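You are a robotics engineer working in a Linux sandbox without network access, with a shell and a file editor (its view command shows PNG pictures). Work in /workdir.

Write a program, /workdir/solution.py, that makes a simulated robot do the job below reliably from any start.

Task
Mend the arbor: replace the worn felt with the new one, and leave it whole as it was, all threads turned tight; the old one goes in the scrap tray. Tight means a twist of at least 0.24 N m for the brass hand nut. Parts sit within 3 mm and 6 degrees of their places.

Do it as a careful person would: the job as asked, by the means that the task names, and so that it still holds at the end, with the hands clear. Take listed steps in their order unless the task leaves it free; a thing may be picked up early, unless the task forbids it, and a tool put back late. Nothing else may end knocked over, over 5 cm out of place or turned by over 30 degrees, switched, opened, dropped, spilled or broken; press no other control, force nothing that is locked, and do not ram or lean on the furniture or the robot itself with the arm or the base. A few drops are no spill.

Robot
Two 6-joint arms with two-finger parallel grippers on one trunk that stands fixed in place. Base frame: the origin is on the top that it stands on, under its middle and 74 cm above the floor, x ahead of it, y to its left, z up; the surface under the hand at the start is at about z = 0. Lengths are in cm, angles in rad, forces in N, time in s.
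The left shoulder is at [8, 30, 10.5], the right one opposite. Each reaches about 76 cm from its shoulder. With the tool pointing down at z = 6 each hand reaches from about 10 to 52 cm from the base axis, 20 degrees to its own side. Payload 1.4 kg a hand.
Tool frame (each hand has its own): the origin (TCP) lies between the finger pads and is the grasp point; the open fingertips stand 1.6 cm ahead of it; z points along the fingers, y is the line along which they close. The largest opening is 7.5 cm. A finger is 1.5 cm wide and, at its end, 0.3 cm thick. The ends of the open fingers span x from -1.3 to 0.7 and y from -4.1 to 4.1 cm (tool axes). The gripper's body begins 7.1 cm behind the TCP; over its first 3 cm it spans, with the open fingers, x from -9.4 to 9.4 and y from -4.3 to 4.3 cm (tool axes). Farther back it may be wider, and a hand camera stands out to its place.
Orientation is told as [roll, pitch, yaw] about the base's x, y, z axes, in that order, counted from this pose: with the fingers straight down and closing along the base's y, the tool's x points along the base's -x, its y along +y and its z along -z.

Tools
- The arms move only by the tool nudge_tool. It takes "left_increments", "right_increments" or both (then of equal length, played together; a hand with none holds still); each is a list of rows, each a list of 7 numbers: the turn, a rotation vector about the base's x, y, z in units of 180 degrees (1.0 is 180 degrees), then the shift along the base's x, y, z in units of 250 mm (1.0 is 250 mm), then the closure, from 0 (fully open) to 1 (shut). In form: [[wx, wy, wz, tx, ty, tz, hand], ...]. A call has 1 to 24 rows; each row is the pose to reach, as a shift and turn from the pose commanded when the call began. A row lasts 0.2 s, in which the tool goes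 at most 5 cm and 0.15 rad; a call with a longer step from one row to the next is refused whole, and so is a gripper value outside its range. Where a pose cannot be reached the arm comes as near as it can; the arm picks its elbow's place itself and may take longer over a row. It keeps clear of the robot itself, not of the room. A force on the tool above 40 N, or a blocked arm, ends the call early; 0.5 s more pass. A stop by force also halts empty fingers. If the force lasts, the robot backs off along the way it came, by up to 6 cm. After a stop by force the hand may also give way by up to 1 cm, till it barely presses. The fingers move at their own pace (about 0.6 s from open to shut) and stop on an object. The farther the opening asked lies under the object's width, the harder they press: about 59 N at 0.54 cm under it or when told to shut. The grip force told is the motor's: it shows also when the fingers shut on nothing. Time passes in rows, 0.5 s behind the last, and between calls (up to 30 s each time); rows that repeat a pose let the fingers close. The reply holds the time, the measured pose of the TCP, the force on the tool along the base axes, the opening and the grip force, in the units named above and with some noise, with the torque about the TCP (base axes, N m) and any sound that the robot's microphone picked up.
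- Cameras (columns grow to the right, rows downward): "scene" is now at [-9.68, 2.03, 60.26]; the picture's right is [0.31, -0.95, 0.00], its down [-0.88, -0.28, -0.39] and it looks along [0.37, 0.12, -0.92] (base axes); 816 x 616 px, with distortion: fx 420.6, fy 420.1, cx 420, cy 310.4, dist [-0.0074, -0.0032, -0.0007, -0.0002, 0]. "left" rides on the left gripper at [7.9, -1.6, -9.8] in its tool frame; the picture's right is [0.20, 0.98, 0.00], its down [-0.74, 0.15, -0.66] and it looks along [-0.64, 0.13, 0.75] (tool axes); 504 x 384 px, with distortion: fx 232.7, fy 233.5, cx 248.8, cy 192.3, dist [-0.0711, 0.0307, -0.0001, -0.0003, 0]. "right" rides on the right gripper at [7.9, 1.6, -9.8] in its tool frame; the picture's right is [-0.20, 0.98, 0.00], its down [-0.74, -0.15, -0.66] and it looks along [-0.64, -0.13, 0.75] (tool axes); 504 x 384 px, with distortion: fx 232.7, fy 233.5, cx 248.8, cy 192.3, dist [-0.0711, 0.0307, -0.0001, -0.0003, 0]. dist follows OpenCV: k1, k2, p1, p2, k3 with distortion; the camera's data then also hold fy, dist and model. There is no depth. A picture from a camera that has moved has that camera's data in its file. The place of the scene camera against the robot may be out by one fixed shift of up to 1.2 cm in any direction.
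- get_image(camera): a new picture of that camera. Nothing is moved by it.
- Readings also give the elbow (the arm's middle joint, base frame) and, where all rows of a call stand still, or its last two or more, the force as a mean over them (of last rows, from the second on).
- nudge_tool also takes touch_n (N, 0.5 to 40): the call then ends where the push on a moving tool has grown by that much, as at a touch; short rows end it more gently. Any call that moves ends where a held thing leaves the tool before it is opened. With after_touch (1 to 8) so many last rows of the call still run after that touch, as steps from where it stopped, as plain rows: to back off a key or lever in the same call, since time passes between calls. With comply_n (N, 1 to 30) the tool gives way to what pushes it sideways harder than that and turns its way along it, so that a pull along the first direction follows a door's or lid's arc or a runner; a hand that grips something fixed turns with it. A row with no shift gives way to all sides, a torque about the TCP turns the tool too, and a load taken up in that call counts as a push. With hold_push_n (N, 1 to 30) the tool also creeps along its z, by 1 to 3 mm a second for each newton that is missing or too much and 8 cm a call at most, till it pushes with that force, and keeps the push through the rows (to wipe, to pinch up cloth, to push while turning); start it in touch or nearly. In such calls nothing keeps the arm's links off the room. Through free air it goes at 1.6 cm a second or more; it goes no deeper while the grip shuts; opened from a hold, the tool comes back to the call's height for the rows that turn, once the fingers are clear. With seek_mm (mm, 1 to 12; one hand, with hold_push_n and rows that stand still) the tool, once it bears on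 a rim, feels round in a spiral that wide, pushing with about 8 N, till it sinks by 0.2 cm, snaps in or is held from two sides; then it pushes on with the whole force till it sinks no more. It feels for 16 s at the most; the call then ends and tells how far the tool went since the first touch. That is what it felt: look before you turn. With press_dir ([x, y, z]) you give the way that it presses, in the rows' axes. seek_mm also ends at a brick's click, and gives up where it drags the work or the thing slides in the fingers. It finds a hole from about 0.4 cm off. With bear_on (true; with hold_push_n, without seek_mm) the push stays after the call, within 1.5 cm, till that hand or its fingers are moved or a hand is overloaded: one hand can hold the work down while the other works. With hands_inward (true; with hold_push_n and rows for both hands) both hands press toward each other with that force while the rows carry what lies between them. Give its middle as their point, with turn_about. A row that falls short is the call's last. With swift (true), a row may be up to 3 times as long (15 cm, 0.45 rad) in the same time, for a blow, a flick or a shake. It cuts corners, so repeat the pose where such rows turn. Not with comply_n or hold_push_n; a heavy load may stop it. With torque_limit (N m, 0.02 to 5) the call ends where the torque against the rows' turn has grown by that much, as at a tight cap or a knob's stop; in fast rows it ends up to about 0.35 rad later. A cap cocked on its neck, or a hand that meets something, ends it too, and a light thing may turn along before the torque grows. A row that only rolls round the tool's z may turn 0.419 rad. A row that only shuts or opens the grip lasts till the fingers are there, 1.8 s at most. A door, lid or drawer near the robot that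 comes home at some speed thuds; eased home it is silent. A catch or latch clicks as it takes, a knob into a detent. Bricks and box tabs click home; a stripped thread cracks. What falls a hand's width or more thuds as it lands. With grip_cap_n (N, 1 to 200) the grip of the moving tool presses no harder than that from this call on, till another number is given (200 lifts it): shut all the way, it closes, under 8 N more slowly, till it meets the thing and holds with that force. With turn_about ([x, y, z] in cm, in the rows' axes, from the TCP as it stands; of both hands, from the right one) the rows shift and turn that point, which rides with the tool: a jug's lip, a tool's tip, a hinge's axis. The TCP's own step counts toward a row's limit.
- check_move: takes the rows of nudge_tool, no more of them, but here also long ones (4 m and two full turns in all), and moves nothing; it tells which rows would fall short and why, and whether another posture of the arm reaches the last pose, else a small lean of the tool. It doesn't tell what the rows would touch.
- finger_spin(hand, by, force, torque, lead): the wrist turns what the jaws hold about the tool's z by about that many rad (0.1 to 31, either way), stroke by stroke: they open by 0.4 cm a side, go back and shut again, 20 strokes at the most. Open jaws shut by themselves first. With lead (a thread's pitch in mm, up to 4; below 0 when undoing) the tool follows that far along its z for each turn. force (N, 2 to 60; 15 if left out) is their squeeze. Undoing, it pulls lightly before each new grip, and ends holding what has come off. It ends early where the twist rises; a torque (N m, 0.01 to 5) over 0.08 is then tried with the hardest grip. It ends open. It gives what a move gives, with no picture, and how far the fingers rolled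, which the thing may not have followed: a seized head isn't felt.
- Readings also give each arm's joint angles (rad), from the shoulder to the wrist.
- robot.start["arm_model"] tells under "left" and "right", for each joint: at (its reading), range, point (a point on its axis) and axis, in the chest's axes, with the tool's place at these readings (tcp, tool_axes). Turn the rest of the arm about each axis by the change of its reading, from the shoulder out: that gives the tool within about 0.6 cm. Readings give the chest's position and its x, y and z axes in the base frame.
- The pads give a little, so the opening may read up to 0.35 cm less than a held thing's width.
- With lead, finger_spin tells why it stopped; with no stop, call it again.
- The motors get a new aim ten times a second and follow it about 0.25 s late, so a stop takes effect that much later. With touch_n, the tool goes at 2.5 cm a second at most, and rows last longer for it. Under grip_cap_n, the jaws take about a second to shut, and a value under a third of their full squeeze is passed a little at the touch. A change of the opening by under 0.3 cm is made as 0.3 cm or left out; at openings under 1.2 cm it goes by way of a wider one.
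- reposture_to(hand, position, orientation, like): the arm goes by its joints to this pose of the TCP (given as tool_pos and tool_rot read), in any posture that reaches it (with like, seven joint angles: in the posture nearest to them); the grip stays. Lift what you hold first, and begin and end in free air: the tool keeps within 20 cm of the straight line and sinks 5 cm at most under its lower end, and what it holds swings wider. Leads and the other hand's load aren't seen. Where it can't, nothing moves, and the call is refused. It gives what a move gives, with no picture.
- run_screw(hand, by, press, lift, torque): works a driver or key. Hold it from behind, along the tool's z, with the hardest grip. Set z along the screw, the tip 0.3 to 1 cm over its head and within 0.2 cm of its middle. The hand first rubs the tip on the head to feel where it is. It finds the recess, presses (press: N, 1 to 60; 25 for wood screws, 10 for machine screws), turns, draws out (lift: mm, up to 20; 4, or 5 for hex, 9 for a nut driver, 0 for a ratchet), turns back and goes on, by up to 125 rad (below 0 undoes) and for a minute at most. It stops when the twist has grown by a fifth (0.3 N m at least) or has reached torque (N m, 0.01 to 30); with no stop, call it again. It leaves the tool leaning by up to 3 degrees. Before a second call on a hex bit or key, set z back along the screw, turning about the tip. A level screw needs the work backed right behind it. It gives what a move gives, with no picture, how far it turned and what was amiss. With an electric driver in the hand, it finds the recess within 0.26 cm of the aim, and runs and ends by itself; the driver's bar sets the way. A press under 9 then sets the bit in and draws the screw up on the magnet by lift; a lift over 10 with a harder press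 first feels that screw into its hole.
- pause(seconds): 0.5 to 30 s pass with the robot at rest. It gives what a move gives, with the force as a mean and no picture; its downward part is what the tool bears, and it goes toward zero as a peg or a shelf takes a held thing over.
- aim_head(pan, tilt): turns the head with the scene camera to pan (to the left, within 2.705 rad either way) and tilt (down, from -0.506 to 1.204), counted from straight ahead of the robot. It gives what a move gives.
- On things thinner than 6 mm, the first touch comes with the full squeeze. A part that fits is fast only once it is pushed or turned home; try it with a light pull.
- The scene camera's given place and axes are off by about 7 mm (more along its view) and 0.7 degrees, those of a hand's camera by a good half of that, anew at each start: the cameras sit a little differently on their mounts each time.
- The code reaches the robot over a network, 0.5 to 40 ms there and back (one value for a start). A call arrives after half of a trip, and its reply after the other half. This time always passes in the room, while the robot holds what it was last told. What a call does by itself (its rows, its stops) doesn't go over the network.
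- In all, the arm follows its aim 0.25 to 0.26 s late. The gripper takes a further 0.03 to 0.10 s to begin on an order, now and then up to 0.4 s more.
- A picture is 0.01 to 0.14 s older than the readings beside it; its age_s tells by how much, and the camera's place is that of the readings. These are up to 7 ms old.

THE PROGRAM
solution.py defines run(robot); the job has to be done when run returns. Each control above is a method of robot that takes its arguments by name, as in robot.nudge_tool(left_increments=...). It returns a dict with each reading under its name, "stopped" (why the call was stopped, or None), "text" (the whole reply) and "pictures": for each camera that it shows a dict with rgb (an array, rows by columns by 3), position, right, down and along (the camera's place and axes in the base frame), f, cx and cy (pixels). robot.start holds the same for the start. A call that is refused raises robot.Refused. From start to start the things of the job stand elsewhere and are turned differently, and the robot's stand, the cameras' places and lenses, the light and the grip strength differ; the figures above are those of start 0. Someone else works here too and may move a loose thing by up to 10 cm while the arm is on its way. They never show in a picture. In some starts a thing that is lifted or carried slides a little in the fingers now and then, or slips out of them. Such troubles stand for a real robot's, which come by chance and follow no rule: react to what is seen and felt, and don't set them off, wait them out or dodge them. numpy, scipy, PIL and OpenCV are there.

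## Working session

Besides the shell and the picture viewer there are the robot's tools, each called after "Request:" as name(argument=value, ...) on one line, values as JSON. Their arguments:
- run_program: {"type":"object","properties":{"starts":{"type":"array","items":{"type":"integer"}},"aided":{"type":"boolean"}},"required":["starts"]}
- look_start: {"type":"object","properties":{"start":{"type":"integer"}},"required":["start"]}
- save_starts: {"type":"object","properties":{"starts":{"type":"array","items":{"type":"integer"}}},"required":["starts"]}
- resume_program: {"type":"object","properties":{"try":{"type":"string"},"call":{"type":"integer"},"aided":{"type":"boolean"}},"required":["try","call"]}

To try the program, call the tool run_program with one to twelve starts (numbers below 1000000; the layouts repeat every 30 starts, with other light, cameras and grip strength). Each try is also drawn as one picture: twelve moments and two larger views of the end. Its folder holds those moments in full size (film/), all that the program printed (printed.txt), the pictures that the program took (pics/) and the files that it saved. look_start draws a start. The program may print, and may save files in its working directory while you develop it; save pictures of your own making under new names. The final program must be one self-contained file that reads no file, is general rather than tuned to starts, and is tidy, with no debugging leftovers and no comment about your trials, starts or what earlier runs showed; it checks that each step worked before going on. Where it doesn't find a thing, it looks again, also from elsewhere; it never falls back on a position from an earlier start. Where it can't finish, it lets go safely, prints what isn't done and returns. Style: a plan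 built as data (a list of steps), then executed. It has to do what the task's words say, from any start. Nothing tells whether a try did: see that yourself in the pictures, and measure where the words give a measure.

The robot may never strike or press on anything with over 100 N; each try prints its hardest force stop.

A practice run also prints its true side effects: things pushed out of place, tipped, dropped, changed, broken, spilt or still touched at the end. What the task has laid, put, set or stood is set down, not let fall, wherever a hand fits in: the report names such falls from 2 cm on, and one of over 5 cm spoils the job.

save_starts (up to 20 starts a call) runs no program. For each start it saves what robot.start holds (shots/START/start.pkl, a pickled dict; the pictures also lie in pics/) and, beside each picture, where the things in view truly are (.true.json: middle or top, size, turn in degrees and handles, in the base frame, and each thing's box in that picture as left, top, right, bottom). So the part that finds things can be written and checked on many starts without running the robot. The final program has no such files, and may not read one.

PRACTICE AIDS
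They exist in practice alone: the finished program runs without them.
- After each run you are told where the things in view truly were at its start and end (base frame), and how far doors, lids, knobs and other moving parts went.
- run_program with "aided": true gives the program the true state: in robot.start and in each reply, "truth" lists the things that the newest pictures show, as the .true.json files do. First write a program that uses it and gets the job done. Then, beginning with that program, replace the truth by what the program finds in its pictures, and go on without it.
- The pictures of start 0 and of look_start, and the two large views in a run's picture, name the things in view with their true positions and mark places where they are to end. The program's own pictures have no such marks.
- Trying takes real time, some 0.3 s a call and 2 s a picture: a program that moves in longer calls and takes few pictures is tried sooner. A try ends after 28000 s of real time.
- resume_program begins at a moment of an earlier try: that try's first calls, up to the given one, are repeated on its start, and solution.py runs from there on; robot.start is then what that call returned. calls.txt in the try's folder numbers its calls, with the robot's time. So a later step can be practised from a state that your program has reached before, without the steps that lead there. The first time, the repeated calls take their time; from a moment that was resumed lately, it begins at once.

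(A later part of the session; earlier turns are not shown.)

View /tmp/a.png

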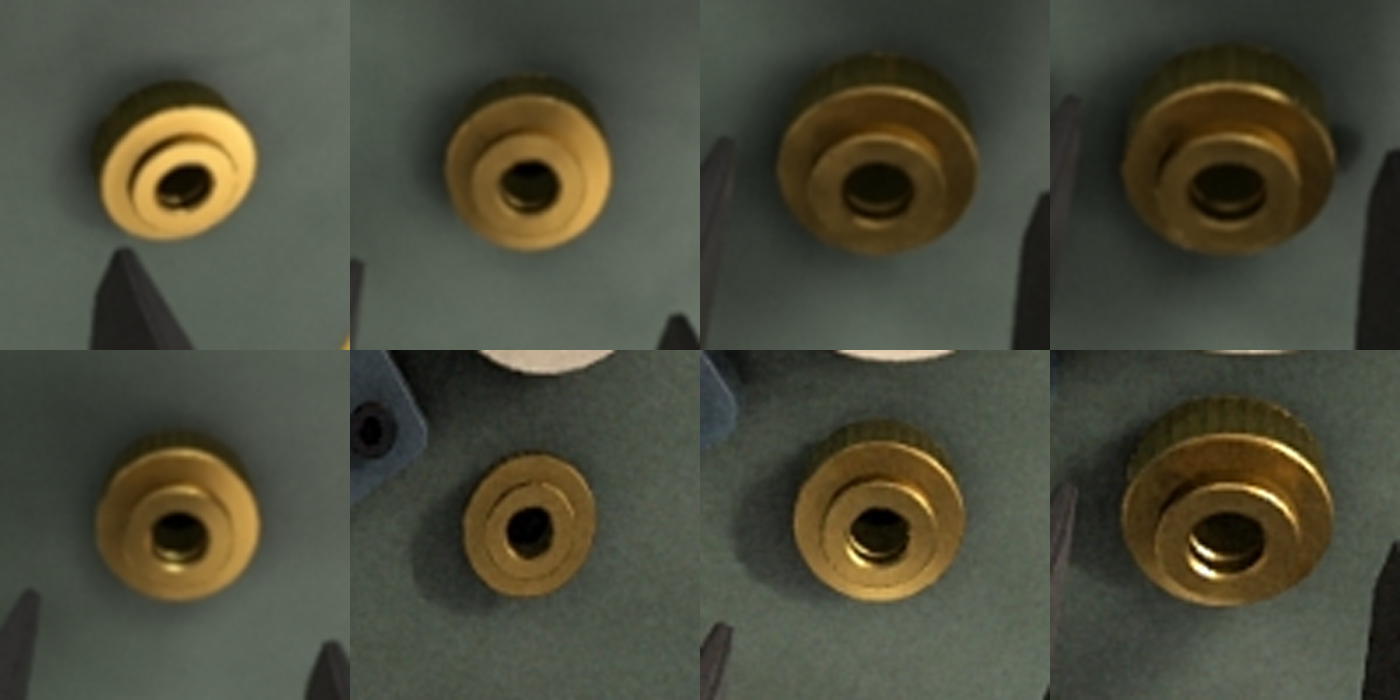

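```bash
cd /workdir; wc -l src/*.py; cat src/10_geometry.py src/20_vision.py
```

```text
  250 src/10_geometry.py
  197 src/20_vision.py
   58 src/25_find.py
  198 src/30_arm.py
  140 src/40_route.py
  589 src/50_job.py
   42 src/60_plan.py
 1474 total
"""Replace the worn felt on the polishing arbor. Lengths in cm, angles in rad, forces in N."""
from collections import namedtuple
from contextlib import suppress
from copy import copy
from functools import cached_property
from itertools import product

import cv2
import numpy as np
from scipy.sparse.csgraph import dijkstra
from scipy.spatial.transform import Rotation

# ---------------------------------------------------------------- shapes

Colour = namedtuple('Colour', 'tint tolerance')  # as View.tint gives it, less the mat's
MAT = Colour((-0.1, 0., 0.), (0.6, 0.07, 0.09))
BRASS = Colour((0., 0.38, -0.58), (0.8, 0.2, 0.28))
STEEL = Colour((0.25, 0.17, 0.125), (1., 0.09, 0.09))
SOOT = Colour((-0.7, 0.2, 0.), (0.5, 0.14, 0.15))
CREAM = Colour((0.8, 0.21, -0.01), (0.5, 0.1, 0.11))
PAPER = Colour((0.7, 0.18, 0.06), (0.45, 0.08, 0.08))
ORANGE = Colour((-0.3, 0.93, -0.85), (1.2, 0.38, 0.8))
BLUE = Colour((-0.2, -0.04, 0.21), (0.6, 0.1, 0.11))

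Part = namedtuple('Part', 'name colour radius height wall hole seat grip_depth soft')
NUT = Part('brass hand nut', BRASS, 1.825, 1.9, 1.38, 0.63, 12.0, 1.45, False)
FLANGE = Part('steel flange', STEEL, 2.135, 1.1, 1.03, 0.625, 10.9, 0.85, False)
WORN_FELT = Part('worn felt', SOOT, 2.91, 2.5, 2.44, 0.64, 8.4, 1.8, True)
NEW_FELT = Part('new felt', CREAM, 2.91, 2.5, 2.44, 0.64, 8.4, 1.8, True)
RIM_BEVEL, HOLE_BEVEL = 0.07, 0.11

PLATE = np.array([4.5, 5.5, 1.22])
BOLT_X, BOLT_Y, BOLT_RADIUS, BOLT_LOW, BOLT_TOP = 3.3, 4.3, 0.675, 1.39, 1.54
COLLAR_RADIUS, COLLAR_TOP = 2.25, 5.56
SPINDLE_RADIUS, SPINDLE_TOP = 0.58, 13.4
THREAD_PITCH = 0.175
TRAY = np.array([6.5, 6.0, 3.0])
TRAY_FLOOR = 0.4
LEAFLET_HALF_WIDTH, LEAFLET_STRUT_HALF_WIDTH, LEAFLET_LENGTH, LEAFLET_LEAN = 21., 15., 29.7, 0.47
MAST = (4., 5.), (6., 5.), (10.3, 3.7), (60., 2.2)  # heights and radii of the head's mast
SHOULDER = (15.5, 5.5), (20., 2.5)
ARM_FOOT = np.array([0, 7, 5.7]), 4.5  # with the room that the robot keeps round it

OPENING = 7.5
FINGER_REACH = 1.6
FINGER_EDGE = np.array([[-4.39, 0.18, -2.66], [-0.66, -0.04, 1.36], [0.51, 0.01, 1.58],
                        [0.54, 0.28, 1.60], [0.59, 0.74, -1.19], [0.60, 2.51, -5.43]])
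SIDEWAYS, UP = np.eye(3)[1:]
TOOL_DOWN = np.diag([-1., 1., -1.])


class Pose(namedtuple('Pose', 'p R')):
    """A rigid placement: position p and axes R (columns)."""

    def __matmul__(self, other):
        return Pose(self.p + self.R @ other.p, self.R @ other.R)

    def __call__(self, points):
        return np.asarray(points, float) @ self.R.T + self.p

    @property
    def inverse(self):
        return Pose(-self.R.T @ self.p, self.R.T)

    def moved(self, shift, turn=(0, 0, 0), pivot=None):
        pivot = self.p if pivot is None else pivot
        R = rotation(turn)
        return Pose(pivot + R @ (self.p - pivot) + shift, R @ self.R)

    def way_to(self, other):
        return other.p - self.p, Rotation.from_matrix(other.R @ self.R.T).as_rotvec()


def rotation(vector):
    return Rotation.from_rotvec(vector).as_matrix()


def square_up(matrix):
    u, _, vt = np.linalg.svd(matrix)
    return u @ vt


def upright(position, yaw=0.):
    return Pose(np.array(position, float), rotation(yaw * UP))


def pointing_down(yaw, lean=0.):
    """Tool axes for fingers that point down, but for a lean about the line along which they close."""
    return rotation(np.multiply.outer(yaw, UP)) @ TOOL_DOWN @ rotation(np.multiply.outer(lean, SIDEWAYS))


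def tilt_in(axes, direction):
    """How far a direction is tilted, about the tool's y, from pointing back along the fingers."""
    local = direction @ axes
    return np.arctan2(-local[..., 0], -local[..., 2])


def levelled(pose, height=0.):
    return upright([*pose.p[:2], height], heading(pose.R[:, 0]))


def heading(vector):
    return np.arctan2(vector[..., 1], vector[..., 0])


def wrap(angle):
    return (angle + np.pi) % (2 * np.pi) - np.pi


def line(a, b, n):
    a, b = np.array(a, float), np.array(b, float)
    share = (np.arange(n) + 0.5) / n
    return np.c_[a + share[:, None] * (b - a), np.tile((b - a) / np.linalg.norm(b - a), (n, 1))]


def circle(x, y, z, radius, n):
    angle = np.linspace(0, 2 * np.pi, n, endpoint=False)
    c, s, zero = np.cos(angle), np.sin(angle), np.zeros(n)
    return np.c_[x + radius * c, y + radius * s, z + zero, -s, c, zero]


def rectangle(x, y, z, n, corner=0.):
    sides = [line([k * x, corner - y, z], [k * x, y - corner, z], n) for k in (-1, 1)]
    return np.vstack(sides + [line([corner - x, k * y, z], [x - corner, k * y, z], n) for k in (-1, 1)])


def grid(xs, ys, step, z=0.):
    x, y = np.meshgrid(np.arange(xs[0], xs[1] + 1e-6, step), np.arange(ys[0], ys[1] + 1e-6, step))
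    return np.c_[x.ravel(), y.ravel(), np.full(x.size, z)]


def flanks(low, high, radius, eye, n):
    """The two lines along which an upright cylinder ends as seen from the eye."""
    half = np.arccos(min(1, radius / np.hypot(*eye[:2])))
    ends = [radius * np.array([np.cos(a), np.sin(a)]) for a in heading(eye) + np.array([-half, half])]
    return np.vstack([line([*end, low], [*end, high], n) for end in ends])


def unhidden(edges, eye, solids):
    """The edge points (rows of place and direction) that no cylinder (x, y, low, high, radius) hides."""
    point = edges[:, :3]
    ray = eye - point
    ray[:, 2] = np.where(np.abs(ray[:, 2]) < 1e-6, 1e-6, ray[:, 2])
    seen = np.ones(len(point), bool)
    for x, y, low, high, radius in solids:
        ends = np.clip((np.array([[low + 0.04], [high - 0.04]]) - point[:, 2]) / ray[:, 2], 0, 1)
        first, last = ends.min(0), ends.max(0)
        off = point[:, :2] - [x, y]
        nearest = np.clip(-(off * ray[:, :2]).sum(1) / ((ray[:, :2] ** 2).sum(1) + 1e-9), first, last)
        seen &= (last == first) | (np.linalg.norm(off + nearest[:, None] * ray[:, :2], axis=1) > radius - 0.04)
    return edges[seen]


def middle_of(part, pose):
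    return pose(-part.wall / 2 * UP)


def rims_of(part, pose, shares=(1,)):
    return pose(np.vstack([circle(0, 0, z, share * part.radius, 16)[:, :3] for z in (0, -part.height) for share in shares]))


def wall_edges(part, top, eye):
    """The edges of a part's outer wall, and the solid that this wall is."""
    low, high = top - part.wall, top - RIM_BEVEL
    edges = [circle(0, 0, high, part.radius, 64), circle(0, 0, low, part.radius, 56), flanks(low, high, part.radius, eye, int(2 * part.wall))]
    return np.vstack(edges), (0, 0, low, high, part.radius)


def hole_edges(part, top, eye):
    """The mouth of a part's hole, and what shows of its other end."""
    mouth, end = (circle(0, 0, z, part.hole, 20) for z in (top - HOLE_BEVEL, top - part.height + HOLE_BEVEL))
    ray = eye - end[:, :3]
    at_mouth = end[:, :2] + ray[:, :2] / ray[:, 2:] * (part.height - 2 * HOLE_BEVEL)
    return np.vstack([mouth, end[np.linalg.norm(at_mouth, axis=1) < part.hole - 0.15]])


def face_outline(part):
    return lambda eye: np.vstack([circle(0, 0, -RIM_BEVEL, part.radius, 56), circle(0, 0, -HOLE_BEVEL, part.hole + 0.03, 28)])


def part_outline(part, squash=1.):
    """Outline of a loose part about the middle of its top face, squashed along its y."""
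    def outline(eye):
        edges, solid = wall_edges(part, 0, eye)
        return np.vstack([unhidden(edges, eye, [solid]), hole_edges(part, 0, eye)]) * np.tile([1, squash, 1], 2)
    return outline


def arbor_outline(stack, low=0., high=np.inf):
    """Outline of the arbor about the foot of its axis; stack maps its parts to the heights of their tops."""
    stack = dict(stack)

    def outline(eye):
        x, y, z = PLATE
        edges = [circle(0, 0, COLLAR_TOP, COLLAR_RADIUS, 40), rectangle(x, y, z, 15, 0.7)]
        solids = [(0, 0, z, 3, 2.6), (0, 0, 3, COLLAR_TOP, COLLAR_RADIUS), (0, 0, COLLAR_TOP, 7.8, 1.3),
                  (0, 0, 7.8, NEW_FELT.seat, FLANGE.radius), (0, 0, NEW_FELT.seat, 13, SPINDLE_RADIUS)]
        for bolt in product((-BOLT_X, BOLT_X), (-BOLT_Y, BOLT_Y)):
            edges += [circle(*bolt, top, BOLT_RADIUS, 12) for top in (BOLT_LOW, BOLT_TOP)]
            solids.append((*bolt, z, BOLT_TOP, BOLT_RADIUS))
        for wall, solid in (wall_edges(part, top, eye) for part, top in stack.items()):
            edges.append(wall)
            solids.append(solid)
        if not stack:
            edges.append(circle(0, 0, NEW_FELT.seat, FLANGE.radius, 56))
        if NUT not in stack:
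            bare = max([NEW_FELT.seat, *stack.values()])
            edges += [circle(0, 0, SPINDLE_TOP, 0.53, 16), flanks(bare, 13, SPINDLE_RADIUS, eye, 6)]
        edges = unhidden(np.vstack(edges), eye, solids)
        if NUT in stack:
            edges = np.vstack([edges, hole_edges(NUT, stack[NUT], eye)])
        return edges[(edges[:, 2] >= low) & (edges[:, 2] <= high)]
    return outline


def mast_outline(eye):
    rim = circle(0, 0, *MAST[0], 64)
    return rim[rim[:, 0] > -3.5]


def tray_outline(eye):
    return rectangle(*TRAY, 24, 1.2)


def on_leaflet(across, up):
    """A point of the leaflet's face, from the middle of its foot; the leaflet leans back along x."""
    return [up * np.sin(LEAFLET_LEAN), across, up * np.cos(LEAFLET_LEAN)]


def leaflet_corners(margin=0.):
    half, low, high = LEAFLET_HALF_WIDTH + margin, -margin, LEAFLET_LENGTH + margin
    return np.array([on_leaflet(*corner) for corner in ((-half, low), (half, low), (half, high), (-half, high))])


def leaflet_border(margin=0., n=30):
    corners = leaflet_corners(margin)
    return np.vstack([line(a, b, n) for a, b in zip(corners, np.roll(corners, 1, 0))])


def leaflet_face():
    return np.array([on_leaflet(*point[:2]) for point in grid((-LEAFLET_HALF_WIDTH, LEAFLET_HALF_WIDTH), (0, LEAFLET_LENGTH), 0.7)])


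def finger_outline(gap):
    pieces = []
    for side in (-1, 1):
        corner = (FINGER_EDGE + [0, gap / 2, 0]) * [1, side, 1]
        pieces += [line(a, b, n) for a, b, n in zip(corner, corner[1:], (24, 5, 2, 12, 18))]
    return lambda eye: np.vstack(pieces)


# ---------------------------------------------------------------- seeing

Fit = namedtuple('Fit', 'pose support count')
GAMMA = 2.


def camera_pose(picture):
    axes = np.array([picture['right'], picture['down'], picture['along']], float).T
    return Pose(np.array(picture['position'], float), square_up(axes))


class View:
    """A picture with the place of its camera."""

    def __init__(self, picture, pose=None, mat=None):
        self.picture, self.rgb, self.mat = picture, np.ascontiguousarray(picture['rgb']), mat
        self.pose = camera_pose(picture) if pose is None else pose
        self.focal = np.array([picture['f'], picture.get('fy', picture['f'])], float)
        self.centre = np.array([picture['cx'], picture['cy']], float)
        self.dist = np.array(picture.get('dist', np.zeros(5)), float)
        self.open = np.zeros(self.rgb.shape[:2], np.uint8)
        self.open[3:-3, 3:-3] = 1

    def from_pose(self, pose):
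        other = copy(self)
        other.pose = pose
        return other

    def pixel(self, points):
        local = (np.asarray(points, float) - self.pose.p) @ self.pose.R
        x, y = (np.clip(local[..., i] / np.maximum(local[..., 2], 1e-3), -2.5, 2.5) for i in (0, 1))
        k1, k2, p1, p2, k3 = self.dist
        r2 = np.minimum(x * x + y * y, 2.5)
        scale = 1 + r2 * (k1 + r2 * (k2 + r2 * k3))
        return self.centre + self.focal * np.stack([x * scale + 2 * p1 * x * y + p2 * (r2 + 2 * x * x),
                                                    y * scale + p1 * (r2 + 2 * y * y) + 2 * p2 * x * y], -1)

    def sample(self, image, pixels):
        pixels = pixels.astype(np.float32)
        return cv2.remap(image, pixels[..., 0], pixels[..., 1], cv2.INTER_LINEAR)

    def shows(self, pixels):
        u, v = np.moveaxis(np.round(pixels).astype(int), -1, 0)
        return self.open[np.clip(v, 0, self.open.shape[0] - 1), np.clip(u, 0, self.open.shape[1] - 1)] > 0

    def in_field(self, points):
        local = self.pose.inverse(points)
        return points[np.abs(local[:, :2]).max(1) < 2 * local[:, 2]]

    def cover(self, points, margin=2, convex=True):
        """Leave out what the body with these corners hides."""
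        corners = np.round(self.pixel(points[self.pose.inverse(points)[:, 2] > 0.5])).astype(np.int32)
        if len(corners) > 2:
            corners = cv2.convexHull(corners) if convex else corners
            cv2.fillPoly(self.open, [corners], 0)
            cv2.polylines(self.open, [corners], True, 0, 2 * margin + 1)

    @cached_property
    def tint(self):
        """Log brightness, red against green, and blue against green."""
        red, green, blue = cv2.split(np.log(cv2.GaussianBlur(self.rgb.astype(np.float32), (0, 0), 0.7) + 4))
        return np.dstack([(red + green + blue) / 3, red - green, blue - green])

    def commonest_tint(self, points):
        pixels = self.pixel(points)
        tints = self.sample(self.tint, pixels[self.shows(pixels)][:, None])[:, 0]
        alike = np.abs(tints[::7, None, 1:] - tints[:, 1:]).max(2) < 0.03
        return np.median(tints[alike[alike.sum(1).argmax()]], 0)

    def likeness(self, colour):
        return np.exp(-0.5 * (((self.tint - self.mat - colour.tint) / colour.tolerance) ** 4).sum(2)).astype(np.float32)

    def share(self, likeness, points):
        """The mean likeness over each row of points, of which half at least should be in sight."""
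        pixels = self.pixel(points)
        seen = self.shows(pixels)
        return (self.sample(likeness, pixels) * seen).sum(1) / np.maximum(seen.sum(1), points.shape[1] / 2)

    @cached_property
    def gradient(self):
        light = (self.rgb.astype(np.float32) / 255) ** GAMMA
        red, green, blue = cv2.split(cv2.GaussianBlur(light, (0, 0), 0.6))
        grey = (red + green + blue) / 3
        channels = np.dstack([grey, 1.5 * (red - green), 1.5 * (blue - (red + green) / 2)])
        level = 8 * GAMMA * (cv2.GaussianBlur(grey, (0, 0), 9) + 0.02)[..., None]
        return [cv2.Sobel(channels, cv2.CV_32F, dx, 1 - dx) / level for dx in (1, 0)]

    def edge_strength(self, pixels, normals):
        gx, gy = (self.sample(g, pixels) for g in self.gradient)
        nx, ny = normals.T[:, :, None, None].astype(np.float32)
        return np.maximum(np.linalg.norm(gx * nx + gy * ny, axis=2) - 0.7 * np.linalg.norm(gy * nx - gx * ny, axis=2), 0)

    def trace(self, outline, pose):
        """The outline's visible points, with their pixels and normals in the picture."""
        edges = outline(pose.inverse(self.pose.p))
        points = pose(edges[:, :3])
        pixels = self.pixel(points)
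        along = self.pixel(points + 0.01 * edges[:, 3:] @ pose.R.T) - pixels
        along /= np.linalg.norm(along, axis=1, keepdims=True) + 1e-12
        seen = self.shows(pixels)
        return points[seen], pixels[seen], np.c_[-along[:, 1], along[:, 0]][seen]

    def nearest_edges(self, pixels, normals, reach):
        """For each point: how far along its normal the likeliest edge lies, and how clear that edge is."""
        steps = np.arange(-reach, reach + 0.01, 0.5)
        across = pixels[:, None] + steps[None, :, None] * normals[:, None]
        aside = np.c_[-normals[:, 1], normals[:, 0]][:, None]
        edge = sum(self.edge_strength(across + k * aside, normals) for k in (-1, 0, 1)) / 3
        inner = edge[:, 1:-1]
        score = ((inner >= edge[:, :-2]) & (inner > edge[:, 2:])) * np.sqrt(inner) * np.exp(-1.4 * (steps[1:-1] / reach) ** 2)
        best, rows = score.argmax(1) + 1, np.arange(len(pixels))
        a, b, c = (edge[rows, best + k] for k in (-1, 0, 1))
        offset = steps[best] + 0.25 * np.clip((a - c) / np.minimum(a - 2 * b + c, -1e-9), -1, 1)
        return offset, (score.max(1) > 0) * np.clip((b - 0.012) / 0.03, 0, 1)

    def slide(self, outline, pose, radius):
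        """The shift of the outline in the picture that suits the edges best, and its score."""
        _, pixels, normals = self.trace(outline, pose)
        if len(pixels) < 12:
            return np.zeros(2), 0.
        span = np.arange(-radius, radius + 1.)
        shifts = np.stack(np.meshgrid(span, span), -1).reshape(-1, 2)
        score = np.minimum(self.edge_strength(pixels[:, None] + shifts, normals), 0.06).mean(0) / 0.06
        return shifts[score.argmax()], score.max()

    def slid(self, outline, pose, radius):
        shift, score = self.slide(outline, pose, radius)
        depth = self.pose.inverse(self.trace(outline, pose)[0].mean(0))[2] if score else 0.
        return pose.moved(self.pose.R[:, :2] @ (shift / self.focal * depth)), score

    def jacobian(self, points, pivot):
        """Change of the points' pixels with a shift and a turn about the pivot."""
        moves = [np.broadcast_to(axis, points.shape) for axis in np.eye(3)] + [np.cross(axis, points - pivot) for axis in np.eye(3)]
        return np.stack([(self.pixel(points + 1e-4 * move) - self.pixel(points)) / 1e-4 for move in moves], -1)

    def fit(self, outline, expected, spread, start=None, pivot=None, reaches=(4, 3, 2, 2)):
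        """Lay an outline on the picture's edges; spread is how far its shift and turn may be from the expected."""
        pivot = expected.p if pivot is None else pivot
        pose = expected if start is None else start
        prior = np.diag(1 / np.asarray(spread, float) ** 2)
        for reach in reaches:
            points, pixels, normals = self.trace(outline, pose)
            if len(points) < 12:
                return Fit(pose, 0., len(points))
            offset, clear = self.nearest_edges(pixels, normals, reach)
            hub = (pose @ expected.inverse)(pivot)
            astray = np.r_[hub - pivot, expected.way_to(pose)[1]]
            slope = np.einsum('ni,nij->nj', normals, self.jacobian(points, hub))
            step = np.zeros(6)
            for width in (reach, reach / 2, reach / 3, reach / 4):
                weighted = slope.T * clear / (1 + ((offset - slope @ step) / width) ** 2) ** 2
                step = np.linalg.solve(weighted @ slope + prior, weighted @ offset - prior @ astray)
            pose = pose.moved(step[:3], step[3:], hub)
        return Fit(pose, float(np.mean((clear > 0.3) & (np.abs(offset - slope @ step) < 0.9))), len(points))


def spread(shift, tilt, yaw=None, height=None):
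    return [shift, shift, shift if height is None else height, tilt, tilt, tilt if yaw is None else yaw]


def fit_arbor_afresh(view, stack, expected):
    """Find the arbor's plate and its top separately, then fit the whole."""
    plate, top = arbor_outline(stack, high=2), arbor_outline(stack, low=8)
    tries = [(view.slide(plate, pose, 14), pose) for pose in (expected.moved(0, turn * UP) for turn in np.linspace(-0.15, 0.15, 7))]
    (plate_shift, _), pose = max(tries, key=lambda found: found[0][1])
    hub = pose([0, 0, SPINDLE_TOP])
    slopes, shifts = [], []
    for outline, shift in ((plate, plate_shift), (top, view.slide(top, pose, 30)[0])):
        points = view.trace(outline, pose)[0][::6]
        slopes.append(view.jacobian(points, hub).reshape(-1, 6))
        shifts.append(np.tile(shift, len(points)))
    slope, shift = np.vstack(slopes), np.concatenate(shifts)
    loose = spread(1., 0.08)
    step = np.linalg.solve(slope.T @ slope / 9 + np.diag(1 / np.square(loose)), slope.T @ shift / 9)
    return view.fit(arbor_outline(stack), pose, loose, pose.moved(step[:3], step[3:], hub), hub, (6, 5, 4, 3, 2, 2))


def cover_hand(view, tool, gap):
    for side in (-1, 1):
        corner = np.vstack([FINGER_EDGE, [[0.6, 2.7, -7], [-8, 0, -7]]])
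        view.cover(tool((corner + [0, gap / 2, 0]) * [1, side, 1]), convex=False)
    view.cover(tool([[x, y, z] for x in (-9, 1) for y in (-6.4, 6.4) for z in (-6.2, -9)]))


def cover_part(view, part, pose):
    view.cover(pose(np.vstack([circle(0, 0, z, part.radius, 24)[:, :3] for z in (0, -part.wall)])))


def fit_camera_mount(picture, told, gap):
    """The hand camera's place on the tool, from where the fingers show in its picture."""
    view, fingers, tool = View(picture, told), finger_outline(gap), upright([0, 0, 0])
    guesses = [view.slid(fingers, tool.moved(depth * told.R[:, 2]), 24) for depth in np.linspace(-1.8, 1.8, 13)]
    guesses.sort(key=lambda guess: -guess[1])
    fits = [view.fit(fingers, tool, spread(0.4, 0.006), guess, told.p, (6, 4, 3, 2, 2)) for guess, _ in guesses[:3]]
    best = max(fits, key=lambda fit: fit.support)
    return best._replace(pose=best.pose.inverse @ told)
```

```bash
cd /workdir; cat src/25_find.py src/30_arm.py
```

```text
Looks = namedtuple('Looks', 'colour inside outside outline yaws step least')
BENCH = (-4., 42.), (-24., 41.)


def looks_of(part):
    face = np.vstack([circle(0, 0, 0, radius, 12) for radius in (part.hole + 0.35, part.radius - 0.3)])
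    beside = np.vstack([circle(0, 0, -part.wall / 2, part.radius + 0.5 + part.wall / 4, 20), circle(0, 0, 0, 0.15, 6)])
    outline = face_outline(part) if part is FLANGE else part_outline(part)  # polished steel mirrors the mat
    return Looks(part.colour, face, beside, outline, [0.], 0.35, 0.6)


def arbor_looks(stack):
    x, y, z = PLATE
    return Looks(BLUE, rectangle(x - 0.6, y - 0.6, z, 6), rectangle(x + 1, y + 1, z / 2, 6), arbor_outline(stack),
                 np.radians(np.arange(-90, 90, 10)), 0.6, 0.55)


TRAY_LOOKS = Looks(ORANGE, rectangle(*(TRAY - [0.6, 0.6, 0]), 8, 0.5), rectangle(*(TRAY + [0.8, 0.8, 0]), 8), tray_outline,
                   np.radians(np.arange(-90, 90, 10)), 0.6, 0.55)
LEAFLET_LOOKS = Looks(PAPER, leaflet_border(-1., 10), leaflet_border(1.2, 10), lambda eye: leaflet_border(),
                      np.radians(np.arange(-60, 61, 4)), 1., 0.4)


def likely_places(view, looks, area, height=0., taken=()):
    """Level poses in this area of the bench at which the picture has the thing's colour, the best first."""
    places, likeness = grid(*area, looks.step, height), view.likeness(looks.colour)
    for place in taken:
        places = places[np.linalg.norm(places - place, axis=1) > 2]
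    scores = np.zeros((len(looks.yaws), len(places)))
    for score, yaw in zip(scores, looks.yaws):
        for sign, points in ((1, looks.inside), (-1, looks.outside)):
            score += sign * view.share(likeness, places[:, None] + upright([0, 0, 0], yaw)(points[:, :3]))
    for _ in range(4):
        turn, spot = np.unravel_index(scores.argmax(), scores.shape)
        if scores[turn, spot] > 0.3:
            yield upright(places[spot], looks.yaws[turn]), scores[turn, spot]
        scores[:, np.linalg.norm(places - places[spot], axis=1) < 2.5] = 0


def find(view, looks, area, height=0., taken=()):
    """The pose of a thing in this area of the bench, or None."""
    best, best_score = None, 2 * looks.least
    for guess, score in likely_places(view, looks, area, height, taken):
        start = view.slid(looks.outline, guess, 8)[0]
        fit = view.fit(looks.outline, guess, spread(2 * looks.step, 0.01, 0.15, 0.3), start, reaches=(5, 4, 3, 2, 2))
        if fit.support > looks.least and fit.count >= 40 and fit.support + score > best_score:
            best, best_score = fit.pose, fit.support + score
    return best


def find_part(view, part, area, taken):
    return find(view, looks_of(part), area, part.height, taken)


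def around(place, reach):
    return tuple((middle - reach, middle + reach) for middle in place[:2])


# ---------------------------------------------------------------- the left arm

class Trouble(Exception):
    """Something did not go as it should."""


class Slip(Trouble):
    """The part has left the fingers."""


class Askew(Trouble):
    """The part has to be laid down and taken anew."""


class OutOfReach(Trouble):
    """The hand cannot get to a place."""


def damped_solve(matrices, vectors):
    across = matrices.transpose(0, 2, 1)
    return np.linalg.solve(across @ matrices + 0.1 * np.eye(6), across @ vectors[..., None])[..., 0]


def in_steps(poses, length, angle):
    """The poses, with so many between them that no step shifts or turns by more than this."""
    path = poses[:1]
    for start, end in zip(poses, poses[1:]):
        shift, turn = start.way_to(end)
        count = int(np.ceil(max(np.linalg.norm(shift) / length, np.linalg.norm(turn) / angle, 1e-6)))
        path += [start.moved(shift * k / count, turn * k / count) for k in range(1, count + 1)]
    return path


class Chain:
    """Kinematics of the arm, for many postures at once."""

    def __init__(self, start):
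        model = start['arm_model']['left']
        chest = Pose(np.array(start['chest position']), np.array(start['chest axes']).T)
        self.used = np.linalg.norm(model['axis'], axis=1) > 0.5
        self.rest = np.array(model['at'])[self.used]
        self.low, self.high = np.array(model['range'])[self.used].T
        self.points = chest(model['point'])[self.used]
        axes = np.array(model['axis'])[self.used] @ chest.R.T
        self.axes = axes / np.linalg.norm(axes, axis=1, keepdims=True)
        self.tool = chest @ Pose(np.array(model['tcp']), square_up(np.array(model['tool_axes']).T))

    def forward(self, angles):
        """The tool's places and axes, and how they change with each joint."""
        shift, R = np.zeros((len(angles), 3)), np.tile(np.eye(3), (len(angles), 1, 1))
        points, axes = [], []
        for point, axis, angle in zip(self.points, self.axes, (angles - self.rest).T):
            points.append(R @ point + shift)
            axes.append(R @ axis)
            R = R @ rotation(angle[:, None] * axis)
            shift = points[-1] - R @ point
        places = R @ self.tool.p + shift
        slopes = np.concatenate([np.cross(axes, places - points), axes], 2).transpose(1, 2, 0)
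        return places, R @ self.tool.R, slopes

    def misfit(self, angles, places, axes):
        now, now_axes, slopes = self.forward(angles)
        return np.c_[places - now, Rotation.from_matrix(axes @ now_axes.transpose(0, 2, 1)).as_rotvec()], slopes

    def bearing(self, places):
        return heading(places - self.points[0])

    def inverse(self, places, axes, offsets=0., margin=-1.):
        """Joint angles for tool poses that point about downward, and whether they meet them.

        Where a joint comes within the margin of its end, the tool keeps its place and leans.
        """
        bearing, low, high = self.bearing(places), self.low + margin, self.high - margin
        angles = np.tile(self.rest, (len(places), 1))
        angles[:, 0], angles[:, 5] = -bearing, wrap(heading(-axes[:, :, 0]) - bearing)
        weight = np.repeat([1., 3.], 3)
        for _ in range(30):
            error, slopes = self.misfit(angles + offsets, places, axes)
            slopes *= weight[:, None]
            step = damped_solve(slopes, error * weight)
            free = np.where(step > 0, angles < high, angles > low)
            step = damped_solve(slopes * free[:, None], error * weight)
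            angles = np.clip(angles + step / np.maximum(1, np.abs(step).max(1, keepdims=True) / 0.5), low, high)
            if np.abs(step).max() < 1e-5:
                break
        return angles, (np.linalg.norm(error[:, :3], axis=1) < 0.1) & (np.linalg.norm(error[:, 3:], axis=1) < 0.15)


class Hand:
    """The left hand. Its poses are true ones: sightings of the arbor teach it how its readings are off."""
    DOUBT = np.r_[np.radians([1.5, 1.5, 1.5, 2.5, 2.5, 2.5]), 0.4, 0.4, 0.4]
    NOISE = np.repeat([0.08, 0.005], 3)
    DITHER = np.outer([12, 12, -9, -9, 6, 6, -4, -4, 2, 0], [1, 1, -1, 1, 1, 1]) / 1000
    ROWS = 24

    def __init__(self, robot):
        self.robot, self.chain = robot, Chain(robot.start)
        self.joint_offsets, self.base_offset, self.sightings = np.zeros(6), np.zeros(3), []
        self.take(robot.start)
        self.closure, self.mat = 1 - min(1, self.gap / OPENING), None
        self.told_mount = self.mount = self.read.inverse @ camera_pose(robot.start['pictures']['left'])

    def take(self, reply):
        self.read = Pose(np.array(reply['left_tool_pos']), Rotation.from_euler('xyz', reply['left_tool_rot']).as_matrix() @ TOOL_DOWN)
        self.gap, self.force, self.moment = reply['left_finger_gap'], np.array(reply['left_force']), np.array(reply['left_moment'])

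    @property
    def joints(self):
        return self.chain.inverse(self.read.p[None], self.read.R[None])[0]

    @property
    def tool(self):
        return self.tool_at(self.joints)

    def tool_at(self, joints):
        places, axes, _ = self.chain.forward(joints + self.joint_offsets)
        return Pose(places[0] + self.base_offset, axes[0])

    def joints_for(self, places, axes):
        """The joint readings at these poses, and whether they are within reach."""
        return self.chain.inverse(places - self.base_offset, axes, self.joint_offsets, 0.025)

    def nearest(self, pose):
        return self.tool_at(self.joints_for(pose.p[None], pose.R[None])[0])

    def as_read(self, poses, dither=False):
        """The readings at these poses. A dying shake of the joints at the end frees them of their friction."""
        angles, _ = self.joints_for(np.array([pose.p for pose in poses]), np.array([pose.R for pose in poses]))
        if dither:
            angles = np.vstack([angles, angles[-1] + self.DITHER])
        return [Pose(*pose) for pose in zip(*self.chain.forward(angles)[:2])]

    def learn(self, true_tool):
        """Refit the offsets to all sightings, with this one of where the tool is now."""
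        self.sightings.append((self.joints[0], *true_tool))
        angles, places, axes = (np.array(column) for column in zip(*self.sightings))
        trust = 1 / self.NOISE / max(1, len(angles) / 6) ** 0.5
        for _ in range(3):
            offsets = np.r_[self.joint_offsets, self.base_offset]
            error, slopes = self.chain.misfit(angles + self.joint_offsets, places - self.base_offset, axes)
            slopes = np.concatenate([slopes, np.tile(np.eye(6, 3), (len(angles), 1, 1))], 2)
            matrix = np.vstack([*(slopes * trust[:, None]), np.diag(1 / self.DOUBT)])
            offsets += np.linalg.lstsq(matrix, np.r_[(error * trust).ravel(), -offsets / self.DOUBT], rcond=None)[0]
            self.joint_offsets, self.base_offset = offsets[:6], offsets[6:]

    def picture(self):
        picture = self.robot.get_image(camera='left')['pictures']['left']
        self.read = camera_pose(picture) @ self.told_mount.inverse
        return picture

    def look(self):
        """A new view from the hand, without what the hand itself hides."""
        view = View(self.picture(), self.tool @ self.mount, self.mat)
        cover_hand(view, self.tool, self.gap)
        return view

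    def rows(self, origin, readings):
        ways = (origin.way_to(reading) for reading in readings)
        return [[*map(float, turn / np.pi), *map(float, shift / 25), float(self.closure)] for shift, turn in ways]

    def can_follow(self, poses):
        rows = self.rows(self.read, self.as_read(poses[::-1 - len(poses) // self.ROWS][::-1]))
        return 'fall short' not in self.robot.check_move(left_increments=rows)['text']

    def send(self, rows, **options):
        reply = self.robot.nudge_tool(left_increments=rows, **options)
        self.take(reply)
        if 'left the tool' in reply['text']:
            raise Slip('the part slipped out of the fingers')
        return reply['stopped']

    def follow(self, poses, pace=3., dither=False, **options):
        """Go through the poses in straight lines, at so many cm a row. Returns why it stopped early."""
        path = in_steps([self.tool, *poses], pace, 0.144)
        readings = in_steps([self.read, *self.as_read(path[1:], dither)], 4.8, 0.149)
        for first in range(0, len(readings) - 1, self.ROWS):
            stopped = self.send(self.rows(readings[first], readings[first + 1:first + 1 + self.ROWS]), **options)
            if stopped:
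                return stopped
        return None

    def go(self, *poses, **options):
        stopped = self.follow(poses, **options)
        if stopped:
            raise Trouble(f'the arm was stopped ({stopped})')

    def rise(self, height, **options):
        self.go(self.tool.moved(height * UP), **options)

    def shut(self, force):
        self.closure = 1.
        self.send(self.rows(self.read, [self.read]), grip_cap_n=force)

    def open(self, gap=OPENING):
        self.closure = 1 - min(1, gap / OPENING)
        self.send(self.rows(self.read, [self.read]))
```

```bash
cd /workdir; cat src/40_route.py src/60_plan.py
```

```text
# ---------------------------------------------------------------- keeping clear

Solid = namedtuple('Solid', 'pose half rounding')
WIDE_BERTH = 4.5
SEARCHES = (2.4, 500), (1.8, 1500), (1., 2000)  # margins, with the numbers of waypoints
TRAVEL_HEIGHTS = 7.5, 17.2
ROLL_LIMIT = 1.93
LEVERS = np.array([1, 1, 1, 5, 10])


def post(place, height, radius):
    return Solid(upright([*place[:2], 0]), np.array([0, 0, height]), radius)


def box(pose, middle, half):
    return Solid(pose @ upright(middle), np.array(half, float), 0.)


BEYOND_BENCH = box(upright([0, BENCH[1][1] + 5, 0]), [20, 20, 0], [40, 20, 30])


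def distance(solid, points):
    out = np.abs(solid.pose.inverse(points)) - solid.half
    beside = np.linalg.norm(np.maximum(out[..., :2], 0), axis=-1) + np.minimum(out[..., :2].max(-1), 0)
    return np.maximum(beside - solid.rounding, out[..., 2])


def hand_shape(gap):
    """Points on the fingers, the gripper's body and the camera, in the tool frame."""
    points = []
    for z in (1.6, 0.8, 0., -1.2, -2.7, -4., -5.2):
        far = np.interp(z, [-6.4, -2.7, 1.6], [-9.4, -4.4, -0.7])
        thick = np.interp(z, [-5.4, -1.2, 1.6], [2.5, 0.75, 0.3])
        points += [[x, side * (gap / 2 + y), z] for x in np.linspace(far, 0.6, 3) for y in (0, thick) for side in (-1, 1)]
    half = max(5., gap / 2 + 2.6)
    points += [[x, y, -6.4] for x in np.linspace(-9.4, 0.8, 6) for y in np.linspace(-half, half, 7)]
    points += list(rectangle(5.1, half, -10, 5)[:, :3] - [4.3, 0, 0])
    points += [[8.8 + x, -1.8 + y, -10.8 + z] for x, y, z in product((-6, -4, -2, 0, 1.8), (-1.8, 0, 1.8), (-1.8, 1.8))]
    return np.array(points)


class Router:
    """Ways for the hand among solids. A station is x, y, z, the tool's roll against the arm's bearing, and its lean."""

    def __init__(self, hand, shape, solids):
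        self.hand, self.shape, self.solids = hand, shape, solids

    def axes(self, stations):
        return pointing_down(self.hand.chain.bearing(stations[:, :3]) + stations[:, 3], stations[:, 4])

    def poses(self, stations):
        return [Pose(*pose) for pose in zip(stations[:, :3], self.axes(stations))]

    def station(self, pose):
        return np.r_[pose.p, wrap(heading(-pose.R[:, 0]) - self.hand.chain.bearing(pose.p)), np.arcsin(pose.R[2, 0])]

    def reachable(self, stations):
        return self.hand.joints_for(stations[:, :3], self.axes(stations))[1]

    def points(self, stations):
        return stations[:, None, :3] + self.shape @ self.axes(stations).transpose(0, 2, 1)

    def clearance(self, stations):
        points = self.points(stations)
        return np.min([distance(solid, points).min(1) for solid in self.solids], 0)

    @staticmethod
    def apart(a, b):
        return np.linalg.norm((a - b) * LEVERS, axis=-1)

    def between(self, a, b, step):
        return np.linspace(a, b, 2 + int(self.apart(a, b) / step))[1:]

    def waypoints(self, ends, count):
        low, high = TRAVEL_HEIGHTS
        corners = [*ends[:, :2].min(0) - 9, low, -ROLL_LIMIT, 0], [*ends[:, :2].max(0) + 9, high, ROLL_LIMIT, 0]
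        above = [[*end[:2], z, end[3], lean] for end in ends for z in np.linspace(low, high, 7) for lean in {0, end[4].round(1)}]
        beside = [np.r_[point[:3], end[3:]] for end in ends for radius in (3, 6) for point in circle(*end[:3], radius, 10)]
        stations = np.vstack([above, beside, np.linspace(*ends, 8)[1:-1], np.random.default_rng(0).uniform(*corners, (count, 5))])
        stations = stations[self.clearance(stations) > 0]
        return stations[self.reachable(stations)]

    def route(self, goal):
        """Poses along a short and roomy way to the goal, or None."""
        ends = np.array([self.station(self.hand.tool), goal])
        way = next(filter(None, (self.search(ends, *search) for search in SEARCHES)), None)
        return way and self.poses(np.vstack([self.between(a, b, 3.) for a, b in zip(way, way[1:])]))

    def search(self, ends, margin, count):
        """Stations from one end to the other. Near the ends the way may be as tight as they are."""
        tight = self.clearance(ends) - 0.2

        def crowding(stations):
            room, from_ends = self.clearance(stations), self.apart(stations[:, None], ends)
            needed = np.minimum(margin, (tight + 0.15 * np.maximum(0, from_ends - 6)).min(1))
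            return np.where(room < needed, np.inf, 1 + 40 * np.maximum(0, 1 - room / WIDE_BERTH) ** 4)

        def toll(a, b):
            stations = self.between(a, b, 1.)
            weight = crowding(stations).mean()
            if weight < np.inf and np.all(self.reachable(stations) | (self.apart(stations, ends[0]) < 3)):
                return self.apart(a, b) * weight
            return np.inf

        nodes = np.vstack([ends, self.waypoints(ends, count)])
        lengths, weights = self.apart(nodes[:, None], nodes), crowding(nodes)
        cost = np.where(lengths < 15, (1 + lengths + 0.05 * lengths ** 2) * (weights[:, None] + weights), np.inf)
        way = cheapest_way(cost, lambda a, b: toll(*nodes[[a, b]]) < np.inf)
        return way and straightened(list(nodes[way]), toll)


def cheapest_way(cost, is_clear):
    """The nodes of the cheapest way from node 0 to node 1; a leg is checked only once a way would take it."""
    checked = set()
    for _ in range(200):
        before = dijkstra(cost, indices=1, return_predecessors=True)[1]
        if before[0] < 0:
            break
        way = [0]
        while way[-1] != 1:
            way.append(before[way[-1]])
        legs = set(zip(way, way[1:]))
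        blocked = [leg for leg in legs - checked if not is_clear(*leg)]
        if not blocked:
            return way
        checked |= legs
        for a, b in blocked:
            cost[a, b] = cost[b, a] = np.inf
    return None


def straightened(way, toll):
    """The way without the corners that can be cut at no cost."""
    kept = way[:1]
    for corner, after in zip(way[1:], way[2:]):
        if toll(kept[-1], after) > 1.02 * (toll(kept[-1], corner) + toll(corner, after)):
            kept.append(corner)
    return kept + way[-1:]


# ---------------------------------------------------------------- the plan

PLAN = [
    ('find the things on the bench', Job.survey),
    ('calibrate the hand over the arbor', Job.calibrate),
    ('unscrew the nut and lay it aside', Job.lay_aside, NUT),
    ('take off the flange and lay it aside', Job.lay_aside, FLANGE),
    ('put the worn felt in the scrap tray', Job.scrap, WORN_FELT),
    ('put the new felt on the spindle', Job.slip_on, NEW_FELT),
    ('put the flange back', Job.slip_on, FLANGE),
    ('screw the nut down', Job.screw_on, NUT),
    ('tighten the nut', Job.tighten, NUT),
    ('take the hand away', Job.withdraw),
]
ATTEMPTS = 6


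def carry_out(job, name, action, *parts):
    """Try a step until it has worked; returns whether it has."""
    trouble = None
    for _ in range(ATTEMPTS):
        try:
            if trouble:
                job.recover(trouble)
            action(job, *parts)
            return True
        except (Trouble, job.robot.Refused) as error:
            trouble = error
            print(f'{name}: {error}')
    return False


def run(robot):
    job = Job(robot)
    for done, step in enumerate(PLAN):
        if not carry_out(job, *step):
            job.give_up()
            print('Not done:', '; '.join(name for name, *_ in PLAN[done:]))
            return
    print('The arbor is mended.')
```

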